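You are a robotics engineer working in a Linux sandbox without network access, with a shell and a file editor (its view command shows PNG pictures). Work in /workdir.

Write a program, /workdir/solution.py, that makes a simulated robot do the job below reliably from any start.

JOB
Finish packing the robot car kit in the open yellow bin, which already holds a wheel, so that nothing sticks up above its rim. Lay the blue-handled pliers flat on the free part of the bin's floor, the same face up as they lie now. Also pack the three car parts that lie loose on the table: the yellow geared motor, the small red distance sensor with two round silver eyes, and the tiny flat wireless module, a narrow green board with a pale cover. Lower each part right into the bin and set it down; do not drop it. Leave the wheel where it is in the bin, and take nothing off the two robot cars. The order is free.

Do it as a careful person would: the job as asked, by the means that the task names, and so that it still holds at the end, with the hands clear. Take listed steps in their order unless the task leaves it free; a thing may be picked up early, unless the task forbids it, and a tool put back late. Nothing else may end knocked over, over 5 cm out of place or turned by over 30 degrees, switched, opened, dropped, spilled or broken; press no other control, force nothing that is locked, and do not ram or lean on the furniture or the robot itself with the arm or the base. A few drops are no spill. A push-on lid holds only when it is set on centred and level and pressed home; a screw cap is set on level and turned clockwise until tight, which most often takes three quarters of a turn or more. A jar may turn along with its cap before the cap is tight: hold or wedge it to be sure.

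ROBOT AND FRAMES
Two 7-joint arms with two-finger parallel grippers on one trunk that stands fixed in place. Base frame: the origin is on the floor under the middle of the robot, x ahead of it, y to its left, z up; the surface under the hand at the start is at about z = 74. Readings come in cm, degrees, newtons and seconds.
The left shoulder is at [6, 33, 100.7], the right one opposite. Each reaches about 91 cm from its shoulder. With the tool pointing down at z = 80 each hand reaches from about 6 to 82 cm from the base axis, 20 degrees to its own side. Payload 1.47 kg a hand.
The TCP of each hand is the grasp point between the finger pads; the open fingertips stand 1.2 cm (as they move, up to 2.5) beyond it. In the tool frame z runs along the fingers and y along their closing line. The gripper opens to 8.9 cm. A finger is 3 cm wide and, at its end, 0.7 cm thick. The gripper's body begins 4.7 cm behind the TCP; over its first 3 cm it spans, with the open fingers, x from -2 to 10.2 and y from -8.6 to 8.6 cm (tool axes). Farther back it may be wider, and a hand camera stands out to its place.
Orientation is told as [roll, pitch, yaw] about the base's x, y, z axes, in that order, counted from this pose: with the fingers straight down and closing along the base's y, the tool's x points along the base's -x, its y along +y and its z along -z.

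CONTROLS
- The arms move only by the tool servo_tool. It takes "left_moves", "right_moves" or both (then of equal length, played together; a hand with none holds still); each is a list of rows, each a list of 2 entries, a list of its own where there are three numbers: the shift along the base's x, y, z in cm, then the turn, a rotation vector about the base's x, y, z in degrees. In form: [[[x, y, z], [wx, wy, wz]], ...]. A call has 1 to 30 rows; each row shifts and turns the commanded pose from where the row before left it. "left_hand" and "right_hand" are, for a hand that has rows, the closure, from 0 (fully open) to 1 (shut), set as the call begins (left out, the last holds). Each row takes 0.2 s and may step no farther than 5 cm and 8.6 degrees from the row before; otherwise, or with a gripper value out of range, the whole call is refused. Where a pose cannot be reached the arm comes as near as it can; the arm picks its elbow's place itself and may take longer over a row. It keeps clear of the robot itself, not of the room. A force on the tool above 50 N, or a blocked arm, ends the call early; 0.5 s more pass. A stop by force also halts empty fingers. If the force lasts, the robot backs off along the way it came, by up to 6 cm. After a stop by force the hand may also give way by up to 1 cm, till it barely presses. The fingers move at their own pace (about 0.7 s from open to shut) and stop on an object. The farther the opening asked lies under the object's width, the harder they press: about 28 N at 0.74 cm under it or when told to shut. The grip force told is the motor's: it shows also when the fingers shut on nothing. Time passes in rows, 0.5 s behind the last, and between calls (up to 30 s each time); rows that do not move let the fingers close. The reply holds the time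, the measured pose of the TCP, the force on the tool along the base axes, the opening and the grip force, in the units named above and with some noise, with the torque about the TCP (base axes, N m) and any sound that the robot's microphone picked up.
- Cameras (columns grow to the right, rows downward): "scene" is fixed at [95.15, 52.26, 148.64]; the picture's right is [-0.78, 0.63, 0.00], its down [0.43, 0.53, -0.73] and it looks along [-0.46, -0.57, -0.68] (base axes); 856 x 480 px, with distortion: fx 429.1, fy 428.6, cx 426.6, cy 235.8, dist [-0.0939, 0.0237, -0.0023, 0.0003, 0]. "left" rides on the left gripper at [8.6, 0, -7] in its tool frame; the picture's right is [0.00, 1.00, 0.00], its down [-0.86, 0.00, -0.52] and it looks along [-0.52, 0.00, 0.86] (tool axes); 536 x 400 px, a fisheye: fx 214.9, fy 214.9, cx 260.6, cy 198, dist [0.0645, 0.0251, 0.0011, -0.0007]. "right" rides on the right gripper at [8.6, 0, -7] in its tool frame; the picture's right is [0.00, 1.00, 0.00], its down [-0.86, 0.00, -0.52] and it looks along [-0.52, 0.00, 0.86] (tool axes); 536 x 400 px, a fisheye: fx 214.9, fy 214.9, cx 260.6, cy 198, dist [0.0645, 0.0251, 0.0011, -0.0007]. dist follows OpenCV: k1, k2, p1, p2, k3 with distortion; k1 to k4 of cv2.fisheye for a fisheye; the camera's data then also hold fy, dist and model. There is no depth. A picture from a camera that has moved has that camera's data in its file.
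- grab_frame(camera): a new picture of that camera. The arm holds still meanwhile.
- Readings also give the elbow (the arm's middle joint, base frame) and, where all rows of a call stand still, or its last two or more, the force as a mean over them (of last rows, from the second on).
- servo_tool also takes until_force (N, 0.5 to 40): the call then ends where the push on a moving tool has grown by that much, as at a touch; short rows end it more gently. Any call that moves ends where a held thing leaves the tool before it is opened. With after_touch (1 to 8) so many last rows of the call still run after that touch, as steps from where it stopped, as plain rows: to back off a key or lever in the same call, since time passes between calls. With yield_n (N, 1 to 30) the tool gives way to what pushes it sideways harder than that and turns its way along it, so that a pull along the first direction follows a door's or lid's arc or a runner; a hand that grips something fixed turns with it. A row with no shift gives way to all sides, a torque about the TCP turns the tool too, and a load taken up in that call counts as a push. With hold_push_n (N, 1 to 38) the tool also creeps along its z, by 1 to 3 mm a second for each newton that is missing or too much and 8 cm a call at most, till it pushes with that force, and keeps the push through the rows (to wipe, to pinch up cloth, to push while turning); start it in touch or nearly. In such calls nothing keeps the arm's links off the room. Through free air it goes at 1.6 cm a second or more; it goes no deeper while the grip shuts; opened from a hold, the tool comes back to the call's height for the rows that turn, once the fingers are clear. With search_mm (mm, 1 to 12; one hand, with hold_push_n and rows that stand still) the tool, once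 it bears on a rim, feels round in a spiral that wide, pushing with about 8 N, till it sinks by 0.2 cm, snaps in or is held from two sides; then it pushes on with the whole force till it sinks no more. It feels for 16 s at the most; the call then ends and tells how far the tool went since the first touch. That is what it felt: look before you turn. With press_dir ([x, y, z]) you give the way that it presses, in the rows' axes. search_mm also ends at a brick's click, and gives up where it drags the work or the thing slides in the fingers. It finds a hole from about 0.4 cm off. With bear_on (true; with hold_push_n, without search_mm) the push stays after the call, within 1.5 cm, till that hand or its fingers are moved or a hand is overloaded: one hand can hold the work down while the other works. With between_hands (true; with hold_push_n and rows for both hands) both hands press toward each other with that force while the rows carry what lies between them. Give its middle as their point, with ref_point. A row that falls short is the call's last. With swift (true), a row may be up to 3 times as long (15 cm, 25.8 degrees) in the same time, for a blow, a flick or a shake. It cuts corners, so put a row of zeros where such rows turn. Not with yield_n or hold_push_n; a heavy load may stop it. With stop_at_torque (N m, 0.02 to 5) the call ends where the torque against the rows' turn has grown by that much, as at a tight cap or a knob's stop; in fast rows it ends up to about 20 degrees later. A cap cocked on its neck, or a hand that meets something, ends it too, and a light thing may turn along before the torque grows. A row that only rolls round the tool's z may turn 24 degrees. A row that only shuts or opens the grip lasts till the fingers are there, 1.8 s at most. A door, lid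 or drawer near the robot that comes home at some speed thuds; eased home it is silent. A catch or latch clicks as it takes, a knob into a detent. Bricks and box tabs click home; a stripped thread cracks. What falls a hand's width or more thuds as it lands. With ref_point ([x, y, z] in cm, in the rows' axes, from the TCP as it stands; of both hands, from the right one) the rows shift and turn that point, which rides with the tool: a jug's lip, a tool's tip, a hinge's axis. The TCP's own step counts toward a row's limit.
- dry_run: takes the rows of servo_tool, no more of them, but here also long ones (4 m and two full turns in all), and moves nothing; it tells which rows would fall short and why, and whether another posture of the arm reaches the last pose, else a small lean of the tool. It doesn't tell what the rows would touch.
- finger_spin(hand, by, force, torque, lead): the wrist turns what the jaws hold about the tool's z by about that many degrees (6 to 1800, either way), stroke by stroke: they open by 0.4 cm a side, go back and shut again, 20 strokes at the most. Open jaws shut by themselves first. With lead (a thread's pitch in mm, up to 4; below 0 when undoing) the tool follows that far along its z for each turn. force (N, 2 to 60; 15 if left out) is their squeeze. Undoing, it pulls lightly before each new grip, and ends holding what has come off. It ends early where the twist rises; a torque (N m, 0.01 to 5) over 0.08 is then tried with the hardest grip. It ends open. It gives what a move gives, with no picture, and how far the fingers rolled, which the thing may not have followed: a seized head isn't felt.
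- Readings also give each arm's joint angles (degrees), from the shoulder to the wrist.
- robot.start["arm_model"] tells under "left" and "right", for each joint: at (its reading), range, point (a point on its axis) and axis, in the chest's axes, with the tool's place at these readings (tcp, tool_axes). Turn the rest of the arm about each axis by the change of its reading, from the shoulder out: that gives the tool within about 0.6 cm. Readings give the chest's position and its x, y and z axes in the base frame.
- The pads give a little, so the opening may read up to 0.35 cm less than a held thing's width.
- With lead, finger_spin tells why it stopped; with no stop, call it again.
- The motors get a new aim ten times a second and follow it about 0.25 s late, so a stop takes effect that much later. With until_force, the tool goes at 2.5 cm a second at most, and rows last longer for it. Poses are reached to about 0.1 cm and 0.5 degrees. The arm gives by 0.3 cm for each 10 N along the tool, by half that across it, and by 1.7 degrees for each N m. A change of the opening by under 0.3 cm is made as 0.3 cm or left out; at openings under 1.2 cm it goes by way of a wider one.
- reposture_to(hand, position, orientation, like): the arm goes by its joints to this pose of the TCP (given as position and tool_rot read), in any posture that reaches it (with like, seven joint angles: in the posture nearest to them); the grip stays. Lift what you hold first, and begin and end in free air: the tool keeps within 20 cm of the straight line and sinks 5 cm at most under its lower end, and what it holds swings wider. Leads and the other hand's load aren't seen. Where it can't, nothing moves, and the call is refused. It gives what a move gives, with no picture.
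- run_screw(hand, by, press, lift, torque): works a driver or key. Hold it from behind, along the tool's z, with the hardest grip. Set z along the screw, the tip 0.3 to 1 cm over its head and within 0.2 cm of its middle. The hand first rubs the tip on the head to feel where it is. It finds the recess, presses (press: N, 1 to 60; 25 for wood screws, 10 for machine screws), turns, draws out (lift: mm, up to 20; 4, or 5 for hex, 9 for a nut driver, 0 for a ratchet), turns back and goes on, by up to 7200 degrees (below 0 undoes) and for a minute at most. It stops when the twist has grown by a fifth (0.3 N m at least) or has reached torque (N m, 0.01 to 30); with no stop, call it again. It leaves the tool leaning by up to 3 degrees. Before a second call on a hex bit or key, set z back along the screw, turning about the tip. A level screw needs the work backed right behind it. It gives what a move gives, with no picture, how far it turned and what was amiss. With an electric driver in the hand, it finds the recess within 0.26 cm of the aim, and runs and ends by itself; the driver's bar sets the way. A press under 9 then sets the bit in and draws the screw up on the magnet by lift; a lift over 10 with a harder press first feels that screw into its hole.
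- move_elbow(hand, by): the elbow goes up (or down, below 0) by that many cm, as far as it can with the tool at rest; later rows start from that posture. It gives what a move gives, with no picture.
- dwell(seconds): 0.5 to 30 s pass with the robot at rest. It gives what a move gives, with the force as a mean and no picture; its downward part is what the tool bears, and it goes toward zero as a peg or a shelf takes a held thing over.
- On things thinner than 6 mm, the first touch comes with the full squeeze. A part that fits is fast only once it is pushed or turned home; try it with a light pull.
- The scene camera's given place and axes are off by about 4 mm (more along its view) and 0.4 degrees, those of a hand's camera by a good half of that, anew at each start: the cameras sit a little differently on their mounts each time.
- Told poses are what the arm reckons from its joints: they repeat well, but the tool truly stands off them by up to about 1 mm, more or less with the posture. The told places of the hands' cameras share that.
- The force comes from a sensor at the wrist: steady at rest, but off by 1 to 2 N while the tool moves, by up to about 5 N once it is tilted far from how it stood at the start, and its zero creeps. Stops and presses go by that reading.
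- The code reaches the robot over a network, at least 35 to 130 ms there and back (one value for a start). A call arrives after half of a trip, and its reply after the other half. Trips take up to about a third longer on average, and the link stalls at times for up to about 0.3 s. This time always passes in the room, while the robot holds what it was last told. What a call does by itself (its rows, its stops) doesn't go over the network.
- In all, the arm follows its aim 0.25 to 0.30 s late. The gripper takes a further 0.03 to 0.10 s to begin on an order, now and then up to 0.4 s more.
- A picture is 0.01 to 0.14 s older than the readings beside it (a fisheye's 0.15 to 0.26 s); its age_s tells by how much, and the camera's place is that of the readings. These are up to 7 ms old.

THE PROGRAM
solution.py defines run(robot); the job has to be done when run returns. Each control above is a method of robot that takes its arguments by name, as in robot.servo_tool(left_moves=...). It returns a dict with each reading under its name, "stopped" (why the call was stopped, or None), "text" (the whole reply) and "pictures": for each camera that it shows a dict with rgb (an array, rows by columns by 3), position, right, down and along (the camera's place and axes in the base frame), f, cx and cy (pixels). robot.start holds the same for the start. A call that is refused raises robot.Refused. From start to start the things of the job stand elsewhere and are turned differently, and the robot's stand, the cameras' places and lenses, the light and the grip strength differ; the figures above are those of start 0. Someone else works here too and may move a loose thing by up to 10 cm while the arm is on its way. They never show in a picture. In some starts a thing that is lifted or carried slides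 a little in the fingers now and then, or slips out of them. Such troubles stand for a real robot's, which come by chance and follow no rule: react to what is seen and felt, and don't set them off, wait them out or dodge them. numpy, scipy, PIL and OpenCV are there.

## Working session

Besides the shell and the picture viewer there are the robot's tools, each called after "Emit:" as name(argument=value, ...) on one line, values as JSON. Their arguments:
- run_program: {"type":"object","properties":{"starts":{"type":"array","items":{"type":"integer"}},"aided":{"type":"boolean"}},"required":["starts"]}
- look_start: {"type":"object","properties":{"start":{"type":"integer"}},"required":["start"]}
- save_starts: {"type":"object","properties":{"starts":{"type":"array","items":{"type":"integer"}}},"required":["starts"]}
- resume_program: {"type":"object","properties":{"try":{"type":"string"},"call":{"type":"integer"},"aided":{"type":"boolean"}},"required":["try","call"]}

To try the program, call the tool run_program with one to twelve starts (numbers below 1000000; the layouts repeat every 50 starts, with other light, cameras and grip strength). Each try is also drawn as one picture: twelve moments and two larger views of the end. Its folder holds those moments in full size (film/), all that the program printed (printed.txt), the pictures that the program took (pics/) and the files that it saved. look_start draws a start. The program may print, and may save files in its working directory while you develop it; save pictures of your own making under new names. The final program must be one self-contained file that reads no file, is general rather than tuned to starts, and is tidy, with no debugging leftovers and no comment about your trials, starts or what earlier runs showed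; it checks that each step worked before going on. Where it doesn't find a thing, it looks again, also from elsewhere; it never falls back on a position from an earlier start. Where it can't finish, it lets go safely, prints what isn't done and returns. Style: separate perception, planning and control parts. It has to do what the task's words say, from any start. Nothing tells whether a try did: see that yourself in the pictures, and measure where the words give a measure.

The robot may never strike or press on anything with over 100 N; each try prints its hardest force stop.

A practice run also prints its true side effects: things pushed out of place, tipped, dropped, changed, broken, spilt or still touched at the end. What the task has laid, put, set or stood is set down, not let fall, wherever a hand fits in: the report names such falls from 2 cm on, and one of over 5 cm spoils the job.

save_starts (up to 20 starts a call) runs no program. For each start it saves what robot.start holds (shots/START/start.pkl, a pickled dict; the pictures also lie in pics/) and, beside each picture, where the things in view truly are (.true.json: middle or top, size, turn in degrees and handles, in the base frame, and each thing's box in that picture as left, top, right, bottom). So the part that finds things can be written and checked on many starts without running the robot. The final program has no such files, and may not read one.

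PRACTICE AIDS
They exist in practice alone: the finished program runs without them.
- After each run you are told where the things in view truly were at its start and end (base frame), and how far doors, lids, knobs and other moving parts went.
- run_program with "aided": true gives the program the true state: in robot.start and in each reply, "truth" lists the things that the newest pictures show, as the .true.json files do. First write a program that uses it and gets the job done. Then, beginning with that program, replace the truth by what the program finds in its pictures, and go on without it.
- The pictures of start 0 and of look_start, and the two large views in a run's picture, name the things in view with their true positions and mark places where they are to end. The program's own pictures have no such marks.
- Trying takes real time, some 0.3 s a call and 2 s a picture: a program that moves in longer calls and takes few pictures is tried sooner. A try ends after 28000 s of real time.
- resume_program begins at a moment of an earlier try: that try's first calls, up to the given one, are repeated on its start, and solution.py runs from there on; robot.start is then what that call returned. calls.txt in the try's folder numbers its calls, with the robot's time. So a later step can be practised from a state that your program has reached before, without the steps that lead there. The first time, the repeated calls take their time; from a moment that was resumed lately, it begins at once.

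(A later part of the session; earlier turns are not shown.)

Emit:
run_program(starts=[3029,3179,3783,3150,3754,3130,3791,3199,3860,3670])

```text
start 3029: the program ran to its end; ended at 894 s after 484 calls; force stops 0; side effects: none; picture: runs/079_start3029/film.png
truly, at the start (base frame, cm): pliers middle [60.0, 8.4, 74.8], turned 41.0 degrees; parts bin top [41.0, 15.0, 74.4], turned 0.0 degrees; wireless module middle [88.4, 6.0, 74.3], turned -72.0 degrees; parts bin middle [41.0, 15.0, 80.2], turned 0.0 degrees; geared motor middle [36.3, -10.0, 75.1], turned 5.0 degrees; distance sensor middle [71.5, -9.1, 74.9], turned -63.0 degrees; spare wheel middle [44.4, 20.5, 75.6], turned -90.0 degrees; empty tape core middle [58.5, -10.5, 74.9], turned -90.0 degrees; tester plunger middle [62.5, -17.3, 75.9], slid to -0.0 (shut 0.0, open 0.8); insulating tape middle [64.0, -4.0, 74.9], turned -90.0 degrees; battery tester middle [62.5, -21.5, 75.3], turned -90.0 degrees; marker pen middle [58.0, 31.0, 74.9], turned -70.0 degrees
truly, at the end (base frame, cm): pliers middle [37.5, 13.5, 75.2], turned -85.0 degrees; parts bin top [41.0, 15.0, 74.4], turned 0.0 degrees; wireless module middle [44.1, 6.9, 74.7], turned -9.0 degrees; parts bin middle [41.0, 15.0, 80.2], turned 0.0 degrees; geared motor middle [44.2, 14.1, 75.5], turned 90.0 degrees; distance sensor middle [44.6, 10.7, 75.3], turned -4.0 degrees; sponge middle [48.5, -59.0, 75.6]
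truly, parts that move: tester plunger slides from 0 (shut) to 8 (open) mm: -0 at the start, -0 to -0 on the way, -0 at the end; test wheel turns from 0 (shut) to 360 (open) degrees: -0 at the start, -0 to -0 on the way, -0 at the end; voltage dial turns from 0 (shut) to 270 (open) degrees: 0 at the start, 0 to 0 on the way, 0 at the end; supply switch turns from -12 (shut) to 12 (open) degrees: -12 at the start, -12 to -12 on the way, -12 at the end; station switch turns from -12 (shut) to 12 (open) degrees: -12 at the start, -12 to -12 on the way, -12 at the end; drive wheel turns from 0 (shut) to 360 (open) degrees: -0 at the start, -0 to -0 on the way, -0 at the end; caster fork turns from 0 (shut) to 360 (open) degrees: -0.3 at the start, -0.3 to 0 on the way, -0.3 at the end; caster wheel turns from 0 (shut) to 360 (open) degrees: -0 at the start, -0 to 2.8 on the way, 2.8 at the end
pliers: reposture_to was refused: it found no way there; nothing moved
Everything is packed.

start 3179: the program ran to its end; ended at 841 s after 467 calls; force stops 0; side effects: none; picture: runs/079_start3179/film.png
truly, at the start (base frame, cm): pliers middle [60.0, 8.4, 74.8], turned 41.0 degrees; parts bin top [41.0, 15.0, 74.4], turned 0.0 degrees; wireless module middle [88.4, 6.0, 74.3], turned -72.0 degrees; parts bin middle [41.0, 15.0, 80.2], turned 0.0 degrees; geared motor middle [36.3, -10.0, 75.1], turned 5.0 degrees; distance sensor middle [71.5, -9.1, 74.9], turned -63.0 degrees; spare wheel middle [44.4, 20.5, 75.6], turned -90.0 degrees; empty tape core middle [58.5, -10.5, 74.9], turned -90.0 degrees
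truly, at the end (base frame, cm): pliers middle [37.4, 13.4, 75.2], turned -86.0 degrees; parts bin top [41.0, 15.0, 74.4], turned 0.0 degrees; wireless module middle [44.1, 6.8, 74.7], turned 6.0 degrees; parts bin middle [41.0, 15.0, 80.2], turned 0.0 degrees; geared motor middle [44.4, 14.2, 75.5], turned 90.0 degrees; distance sensor middle [44.8, 10.8, 75.3], turned -4.0 degrees; sponge middle [48.5, -59.0, 75.6]
truly, parts that move: tester plunger slides from 0 (shut) to 8 (open) mm: -0 at the start, -0 to -0 on the way, -0 at the end; test wheel turns from 0 (shut) to 360 (open) degrees: -0 at the start, -0 to -0 on the way, -0 at the end; voltage dial turns from 0 (shut) to 270 (open) degrees: 0 at the start, 0 to 0 on the way, 0 at the end; supply switch turns from -12 (shut) to 12 (open) degrees: -12 at the start, -12 to -12 on the way, -12 at the end; drive wheel turns from 0 (shut) to 360 (open) degrees: -0 at the start, -0 to -0 on the way, -0 at the end; caster fork turns from 0 (shut) to 360 (open) degrees: -0.3 at the start, -0.3 to 0 on the way, -0.3 at the end; caster wheel turns from 0 (shut) to 360 (open) degrees: 2.8 at the start, -0 to 2.8 on the way, 2.8 at the end
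pliers: reposture_to was refused: it found no way there; nothing moved
Everything is packed.

start 3783: the program ran to its end; ended at 562 s after 245 calls; force stops 0; side effects: none; picture: runs/079_start3783/film.png
truly, at the start (base frame, cm): pliers middle [65.1, 5.3, 74.8], turned -122.0 degrees; parts bin top [46.0, 10.0, 74.4], turned 0.0 degrees; wireless module middle [85.2, 18.2, 74.3], turned 26.0 degrees; parts bin middle [46.0, 10.0, 80.2], turned 0.0 degrees; geared motor middle [39.1, -6.0, 75.1], turned 74.0 degrees; distance sensor middle [74.7, -24.7, 74.9], turned -93.0 degrees; spare wheel middle [49.4, 15.5, 75.6], turned -90.0 degrees; marker pen middle [63.0, 26.0, 74.9], turned -70.0 degrees
truly, at the end (base frame, cm): pliers middle [42.2, 8.3, 75.2], turned -86.0 degrees; parts bin top [46.0, 10.0, 74.4], turned 0.0 degrees; wireless module middle [48.4, 1.5, 74.7], turned 67.0 degrees; parts bin middle [46.0, 10.0, 80.2], turned 0.0 degrees; geared motor middle [49.2, 9.5, 75.5], turned 88.0 degrees; distance sensor middle [48.6, 4.2, 75.4], turned -95.0 degrees
truly, parts that move: kitchen scale tare button slides from 0 (shut) to 2 (open) mm: -0 at the start, -0 to -0 on the way, -0 at the end; tester plunger slides from 0 (shut) to 8 (open) mm: -0 at the start, -0 to -0 on the way, -0 at the end; test wheel turns from 0 (shut) to 360 (open) degrees: -0 at the start, -0 to -0 on the way, -0 at the end; voltage dial turns from 0 (shut) to 270 (open) degrees: 0 at the start, 0 to 0 on the way, 0 at the end; supply switch turns from -12 (shut) to 12 (open) degrees: -12 at the start, -12 to -12 on the way, -12 at the end; run button slides from 0 (shut) to 2 (open) mm: -0 at the start, -0 to -0 on the way, -0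 at the end; caster wheel turns from 0 (shut) to 360 (open) degrees: 2.8 at the start, 2.8 to 2.8 on the way, 2.8 at the end; drive wheel turns from 0 (shut) to 360 (open) degrees: -0 at the start, -0 to -0 on the way, -0 at the end
geared motor: the fingers closed to 0.0 cm
Everything is packed.

start 3150: the program ran to its end; ended at 336 s after 143 calls; force stops 0; side effects: none; picture: runs/079_start3150/film.png
truly, at the start (base frame, cm): pliers middle [70.7, 2.8, 74.8], turned 136.0 degrees; parts bin top [46.0, 10.0, 74.4], turned 0.0 degrees; wireless module middle [76.0, 24.9, 74.3], turned 48.0 degrees; parts bin middle [46.0, 10.0, 80.2], turned 0.0 degrees; geared motor middle [44.5, -20.7, 75.1], turned -172.0 degrees; distance sensor middle [79.8, -9.9, 74.9], turned 125.0 degrees; spare wheel middle [49.4, 15.5, 75.6], turned -90.0 degrees; marker pen middle [63.0, 26.0, 74.9], turned -70.0 degrees
truly, at the end (base frame, cm): pliers middle [44.3, 8.4, 75.2], turned 82.0 degrees; parts bin top [46.0, 10.0, 74.4], turned 0.0 degrees; wireless module middle [49.9, 2.2, 74.7], turned -164.0 degrees; parts bin middle [46.0, 10.0, 80.2], turned 0.0 degrees; geared motor middle [49.4, 9.0, 75.5], turned 138.0 degrees; distance sensor middle [48.3, 2.4, 75.5], turned 90.0 degrees; kitchen scale tare button middle [42.4, 68.5, 75.9], slid to -0.0 (shut 0.0, open 0.2)
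truly, parts that move: kitchen scale tare button slides from 0 (shut) to 2 (open) mm: -0 at the start, -0 to -0 on the way, -0 at the end; tester plunger slides from 0 (shut) to 8 (open) mm: -0 at the start, -0 to -0 on the way, -0 at the end; test wheel turns from 0 (shut) to 360 (open) degrees: -0 at the start, -0 to -0 on the way, -0 at the end; voltage dial turns from 0 (shut) to 270 (open) degrees: 0 at the start, 0 to 0 on the way, 0 at the end; supply switch turns from -12 (shut) to 12 (open) degrees: -12 at the start, -12 to -12 on the way, -12 at the end; upload button slides from 0 (shut) to 1 (open) mm: -0 at the start, -0 to -0 on the way, -0 at the end; drive wheel turns from 0 (shut) to 360 (open) degrees: -0 at the start, -0 to -0 on the way, -0 at the end
Everything is packed.

start 3754: the program ran to its end; ended at 331 s after 141 calls; force stops 0; side effects: none; picture: runs/079_start3754/film.png
truly, at the start (base frame, cm): pliers middle [54.6, -6.4, 74.8], turned 82.0 degrees; parts bin top [41.0, 5.0, 74.4], turned 0.0 degrees; wireless module middle [74.0, 15.6, 74.3], turned 146.0 degrees; parts bin middle [41.0, 5.0, 80.2], turned 0.0 degrees; geared motor middle [35.6, -16.3, 75.1], turned -104.0 degrees; distance sensor middle [74.9, -9.8, 74.9], turned -147.0 degrees; spare wheel middle [44.4, 10.5, 75.6], turned -90.0 degrees; marker pen middle [58.0, 21.0, 74.9], turned -70.0 degrees; cross screwdriver middle [57.5, 38.0, 75.5], turned -78.0 degrees
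truly, at the end (base frame, cm): pliers middle [39.0, 4.2, 75.2], turned 85.0 degrees; parts bin top [41.0, 5.0, 74.4], turned 0.0 degrees; wireless module middle [44.5, -2.8, 74.7], turned 13.0 degrees; parts bin middle [41.0, 5.0, 80.2], turned 0.0 degrees; geared motor middle [43.8, 4.1, 75.5], turned -138.0 degrees; distance sensor middle [44.4, -1.8, 75.6], turned -5.0 degrees
truly, parts that move: kitchen scale tare button slides from 0 (shut) to 2 (open) mm: -0 at the start, -0 to -0 on the way, -0 at the end; tester plunger slides from 0 (shut) to 8 (open) mm: -0 at the start, -0 to -0 on the way, -0 at the end; test wheel turns from 0 (shut) to 360 (open) degrees: -0 at the start, -0 to -0 on the way, -0 at the end; voltage dial turns from 0 (shut) to 270 (open) degrees: 0 at the start, 0 to 0 on the way, 0 at the end; upload button slides from 0 (shut) to 1 (open) mm: -0 at the start, -0 to -0 on the way, -0 at the end; drive wheel turns from 0 (shut) to 360 (open) degrees: -0 at the start, -0 to -0 on the way, -0 at the end
Everything is packed.

start 3130: the program ran to its end; ended at 365 s after 157 calls; force stops 0; side effects: none; picture: runs/079_start3130/film.png
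truly, at the start (base frame, cm): pliers middle [62.8, 5.3, 74.8], turned 12.0 degrees; parts bin top [36.0, 10.0, 74.4], turned 0.0 degrees; wireless module middle [78.9, -1.4, 74.3], turned -176.0 degrees; parts bin middle [36.0, 10.0, 80.2], turned 0.0 degrees; geared motor middle [41.0, -8.7, 75.1], turned 21.0 degrees; distance sensor middle [65.6, -4.8, 74.9], turned -75.0 degrees; spare wheel middle [39.4, 15.5, 75.6], turned -90.0 degrees; marker pen middle [53.0, 26.0, 74.9], turned -70.0 degrees; empty tape core middle [53.5, -15.5, 74.9], turned -90.0 degrees; cross screwdriver middle [52.5, 43.0, 75.5], turned -78.0 degrees; tester plunger middle [57.5, -22.3, 75.9], slid to -0.0 (shut 0.0, open 0.8); insulating tape middle [59.0, -9.0, 74.9], turned -90.0 degrees; battery tester middle [57.5, -26.5, 75.3], turned -90.0 degrees
truly, at the end (base frame, cm): pliers middle [32.4, 8.5, 75.2], turned -86.0 degrees; parts bin top [36.0, 10.0, 74.4], turned 0.0 degrees; wireless module middle [37.6, 2.1, 74.7], turned 87.0 degrees; parts bin middle [36.0, 10.0, 80.2], turned 0.0 degrees; geared motor middle [39.1, 9.2, 75.5], turned -90.0 degrees; distance sensor middle [39.7, 5.3, 75.3], turned -6.0 degrees; kitchen scale tare button middle [32.4, 68.5, 75.9], slid to -0.0 (shut 0.0, open 0.2); sponge middle [43.5, -64.0, 75.6]; cross screwdriver middle [52.5, 43.0, 75.5], turned -78.0 degrees; rechargeable battery middle [55.5, -45.0, 75.1], turned 0.0 degrees; alkaline battery middle [55.5, -50.4, 75.1], turned 0.0 degrees; rechargeable battery middle [55.5, -39.6, 75.1], turned 0.0 degrees; alkaline battery middle [56.1, -47.7, 75.1], turned 0.0 degrees; blue battery tray middle [55.5, -45.0, 75.1], turned -90.0 degrees; rechargeable battery middle [56.1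, -42.3, 75.1], turned 0.0 degrees
truly, parts that move: tester plunger slides from 0 (shut) to 8 (open) mm: -0 at the start, -0 to -0 on the way, -0 at the end; kitchen scale tare button slides from 0 (shut) to 2 (open) mm: -0 at the start, -0 to -0 on the way, -0 at the end; upload button slides from 0 (shut) to 1 (open) mm: -0 at the start, -0 to -0 on the way, -0 at the end; test wheel turns from 0 (shut) to 360 (open) degrees: -0 at the start, -0 to -0 on the way, -0 at the end; voltage dial turns from 0 (shut) to 270 (open) degrees: 0 at the start, 0 to 0 on the way, 0 at the end; supply switch turns from -12 (shut) to 12 (open) degrees: -12 at the start, -12 to -12 on the way, -12 at the end; caster fork turns from 0 (shut) to 360 (open) degrees: 0 at the start, 0 to 0 on the way, 0 at the end; caster wheel turns from 0 (shut) to 360 (open) degrees: -0 at the start, -0 to -0 on the way, -0 at the end
Everything is packed.

start 3791: the program ran to its end; ended at 352 s after 158 calls; force stops 0; side effects: none; picture: runs/079_start3791/film.png
truly, at the start (base frame, cm): pliers middle [52.9, 4.1, 74.8], turned 110.0 degrees; parts bin top [36.0, 10.0, 74.4], turned 0.0 degrees; wireless module middle [80.5, 3.0, 74.3], turned 27.0 degrees; parts bin middle [36.0, 10.0, 80.2], turned 0.0 degrees; geared motor middle [40.8, -8.2, 75.1], turned -32.0 degrees; distance sensor middle [67.1, 9.6, 74.9], turned -17.0 degrees; spare wheel middle [39.4, 15.5, 75.6], turned -90.0 degrees; empty tape core middle [53.5, -15.5, 74.9], turned -90.0 degrees; tester plunger middle [57.5, -22.3, 75.9], slid to -0.0 (shut 0.0, open 0.8); insulating tape middle [59.0, -9.0, 74.9], turned -90.0 degrees
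truly, at the end (base frame, cm): pliers middle [33.9, 8.3, 75.2], turned 85.0 degrees; parts bin top [36.0, 10.0, 74.4], turned 0.0 degrees; wireless module middle [39.0, 2.2, 74.7], turned -34.0 degrees; parts bin middle [36.0, 10.0, 80.2], turned 0.0 degrees; geared motor middle [39.3, 9.2, 75.5], turned -90.0 degrees; distance sensor middle [38.5, 5.1, 75.3], turned -6.0 degrees; sponge middle [43.5, -64.0, 75.6]; cross screwdriver middle [52.5, 43.0, 75.5], turned -78.0 degrees; rechargeable battery middle [55.5, -45.0, 75.1], turned 0.0 degrees; rechargeable battery middle [55.5, -39.6, 75.1], turned 0.0 degrees; alkaline battery middle [55.5, -50.4, 75.1], turned 0.0 degrees; rechargeable battery middle [56.1, -42.3, 75.1], turned 0.0 degrees; blue battery tray middle [55.5, -45.0, 75.1], turned -90.0 degrees; alkaline battery middle [56.1, -47.7, 75.1], turned 0.0 degrees
truly, parts that move: tester plunger slides from 0 (shut) to 8 (open) mm: -0 at the start, -0 to -0 on the way, -0 at the end; kitchen scale tare button slides from 0 (shut) to 2 (open) mm: -0 at the start, -0 to -0 on the way, -0 at the end; upload button slides from 0 (shut) to 1 (open) mm: -0 at the start, -0 to -0 on the way, -0 at the end; test wheel turns from 0 (shut) to 360 (open) degrees: -0 at the start, -0 to -0 on the way, -0 at the end; voltage dial turns from 0 (shut) to 270 (open) degrees: 0 at the start, 0 to 0 on the way, 0 at the end; supply switch turns from -12 (shut) to 12 (open) degrees: -12 at the start, -12 to -12 on the way, -12 at the end; drive wheel turns from 0 (shut) to 360 (open) degrees: -0 at the start, -0 to -0 on the way, -0 at the end; caster fork turns from 0 (shut) to 360 (open) degrees: -0.3 at the start, -0.3 to -0.3 on the way, -0.3 at the end
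Everything is packed.

start 3199: the program ran to its end; ended at 392 s after 161 calls; force stops 0; side effects: none; picture: runs/079_start3199/film.png
truly, at the start (base frame, cm): pliers middle [63.5, -0.9, 74.8], turned 178.0 degrees; parts bin top [41.0, 5.0, 74.4], turned 0.0 degrees; wireless module middle [77.7, 12.0, 74.3], turned 92.0 degrees; parts bin middle [41.0, 5.0, 80.2], turned 0.0 degrees; geared motor middle [68.0, -22.3, 75.1], turned 47.0 degrees; distance sensor middle [71.8, -11.1, 74.9], turned -54.0 degrees; empty tape core middle [58.5, -20.5, 74.9], turned -90.0 degrees; spare wheel middle [44.4, 10.5, 75.6], turned -90.0 degrees; tester plunger middle [62.5, -27.3, 75.9], slid to -0.0 (shut 0.0, open 0.8); insulating tape middle [64.0, -14.0, 74.9], turned -90.0 degrees
truly, at the end (base frame, cm): pliers middle [37.4, 3.4, 75.2], turned -85.0 degrees; parts bin top [41.0, 5.0, 74.4], turned 0.0 degrees; wireless module middle [44.4, -1.8, 74.7], turned -85.0 degrees; parts bin middle [41.0, 5.0, 80.2], turned 0.0 degrees; geared motor middle [44.3, 4.3, 75.5], turned 90.0 degrees; distance sensor middle [43.3, 0.2, 75.5], turned -3.0 degrees
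truly, parts that move: tester plunger slides from 0 (shut) to 8 (open) mm: -0 at the start, -0 to -0 on the way, -0 at the end; kitchen scale tare button slides from 0 (shut) to 2 (open) mm: -0 at the start, -0 to -0 on the way, -0 at the end; test wheel turns from 0 (shut) to 360 (open) degrees: -0 at the start, -0 to -0 on the way, -0 at the end; voltage dial turns from 0 (shut) to 270 (open) degrees: 0 at the start, 0 to 0 on the way, 0 at the end; caster wheel turns from 0 (shut) to 360 (open) degrees: 2.8 at the start, 2.8 to 2.8 on the way, 2.8 at the end; upload button slides from 0 (shut) to 1 (open) mm: -0 at the start, -0 to -0 on the way, -0 at the end; drive wheel turns from 0 (shut) to 360 (open) degrees: -0 at the start, -0 to -0 on the way, -0 at the end
Everything is packed.

start 3860: the program ran to its end; ended at 354 s after 150 calls; force stops 0; side effects: none; picture: runs/079_start3860/film.png
truly, at the start (base frame, cm): pliers middle [63.6, 8.6, 74.8], turned -1.0 degrees; parts bin top [41.0, 10.0, 74.4], turned 0.0 degrees; wireless module middle [71.7, 35.2, 74.3], turned 126.0 degrees; parts bin middle [41.0, 10.0, 80.2], turned 0.0 degrees; geared motor middle [35.9, -11.8, 75.1], turned -144.0 degrees; distance sensor middle [72.7, -11.5, 74.9], turned 26.0 degrees; spare wheel middle [44.4, 15.5, 75.6], turned -90.0 degrees; empty tape core middle [58.5, -15.5, 74.9], turned -90.0 degrees; marker pen middle [58.0, 26.0, 74.9], turned -70.0 degrees; tester plunger middle [62.5, -22.3, 75.9], slid to -0.0 (shut 0.0, open 0.8); insulating tape middle [64.0, -9.0, 74.9], turned -90.0 degrees; battery tester middle [62.5, -26.5, 75.3], turned -90.0 degrees
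truly, at the end (base frame, cm): pliers middle [37.3, 8.3, 75.2], turned -85.0 degrees; parts bin top [41.0, 10.0, 74.4], turned 0.0 degrees; wireless module middle [44.3, 1.8, 74.7], turned 20.0 degrees; parts bin middle [41.0, 10.0, 80.2], turned 0.0 degrees; geared motor middle [44.2, 9.5, 75.5], turned -90.0 degrees; distance sensor middle [44.2, 5.7, 75.3], turned 177.0 degrees; kitchen scale tare button middle [37.4, 68.5, 75.9], slid to -0.0 (shut 0.0, open 0.2); sponge middle [48.5, -64.0, 75.6]
truly, parts that move: tester plunger slides from 0 (shut) to 8 (open) mm: -0 at the start, -0 to -0 on the way, -0 at the end; kitchen scale tare button slides from 0 (shut) to 2 (open) mm: -0 at the start, -0 to -0 on the way, -0 at the end; test wheel turns from 0 (shut) to 360 (open) degrees: -0 at the start, -0 to -0 on the way, -0 at the end; voltage dial turns from 0 (shut) to 270 (open) degrees: 0 at the start, 0 to 0 on the way, 0 at the end; supply switch turns from -12 (shut) to 12 (open) degrees: -12 at the start, -12 to -12 on the way, -12 at the end; upload button slides from 0 (shut) to 1 (open) mm: -0 at the start, -0 to -0 on the way, -0 at the end; drive wheel turns from 0 (shut) to 360 (open) degrees: -0 at the start, -0 to -0 on the way, -0 at the end
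Everything is packed.

start 3670: the program ran to its end; ended at 335 s after 142 calls; force stops 0; side effects: none; picture: runs/079_start3670/film.png
truly, at the start (base frame, cm): pliers middle [71.1, 10.5, 74.8], turned 176.0 degrees; parts bin top [51.0, 15.0, 74.4], turned 0.0 degrees; wireless module middle [81.8, 17.3, 74.3], turned 174.0 degrees; parts bin middle [51.0, 15.0, 80.2], turned 0.0 degrees; geared motor middle [65.5, 4.7, 75.1], turned 78.0 degrees; distance sensor middle [80.6, -11.3, 74.9], turned 29.0 degrees; spare wheel middle [54.4, 20.5, 75.6], turned -90.0 degrees; empty tape core middle [68.5, -10.5, 74.9], turned -90.0 degrees
truly, at the end (base frame, cm): pliers middle [49.2, 13.5, 75.2], turned 83.0 degrees; parts bin top [51.0, 15.0, 74.4], turned 0.0 degrees; wireless module middle [54.5, 6.8, 74.7], turned -163.0 degrees; parts bin middle [51.0, 15.0, 80.2], turned 0.0 degrees; geared motor middle [54.3, 14.4, 75.5], turned 90.0 degrees; distance sensor middle [54.4, 10.1, 75.3], turned -4.0 degrees
truly, parts that move: tester plunger slides from 0 (shut) to 8 (open) mm: -0 at the start, -0 to -0 on the way, -0 at the end; test wheel turns from 0 (shut) to 360 (open) degrees: -0 at the start, -0 to -0 on the way, -0 at the end; drive wheel turns from 0 (shut) to 360 (open) degrees: -0 at the start, -0 to -0 on the way, -0 at the end
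Everything is packed.
```

```bash
cd /workdir; cmp solution.py bak/final_079.py && echo same; grep -c "truth\|pickle\|open(" solution.py; python3 - <<'E'
import glob,cv2,numpy as np
ims=[]
for d in sorted(glob.glob('/workdir/runs/079_*')):
    f=[p for p in sorted(glob.glob(d+'/pics/*.png'),key=lambda p:int(p.split('/')[-1].split('_')[0])) if 'scene' not in p][-1]
    im=cv2.imread(f); hsv=cv2.cvtColor(im,cv2.COLOR_BGR2HSV)
    m=((hsv[...,0]>15)&(hsv[...,0]<35)&(hsv[...,1]>120)).astype(np.uint8)
    n,l,st,c=cv2.connectedComponentsWithStats(m); k=1+np.argmax(st[1:,4]); x,y,w,h=st[k,:4]
    cx,cy=x+w/2,y+h/2; R=max(w,h)*0.5; z=190/R
    o=cv2.warpAffine(im,np.array([[z,0,190-cx*z],[0,z,190-cy*z]]),(380,380),flags=cv2.INTER_CUBIC)
    cv2.putText(o,d[-4:],(4,18),0,.6,(0,0,255),2); ims.append(o)
while len(ims)%4: ims.append(ims[0]*0)
cv2.imwrite('/workdir/pics/ends.png',np.vstack([np.hstack(ims[i:i+4]) for i in range(0,len(ims),4)]))
E
```

```text
same
0
```

View /workdir/pics/ends.png

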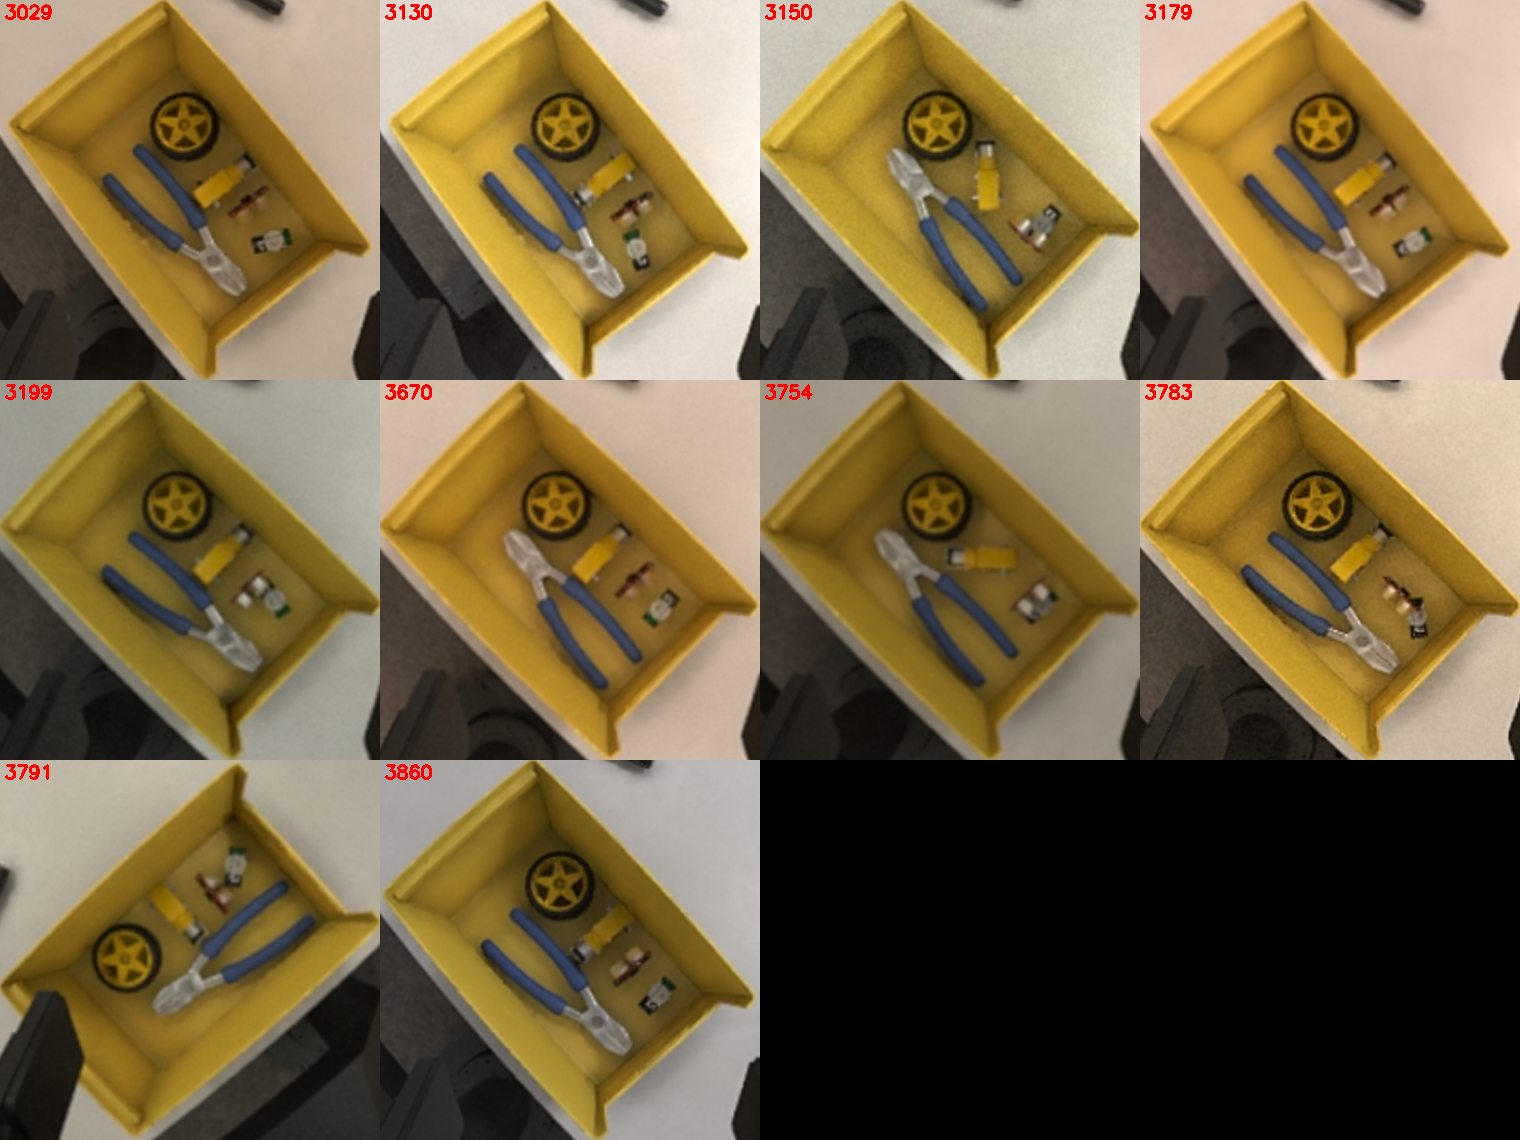

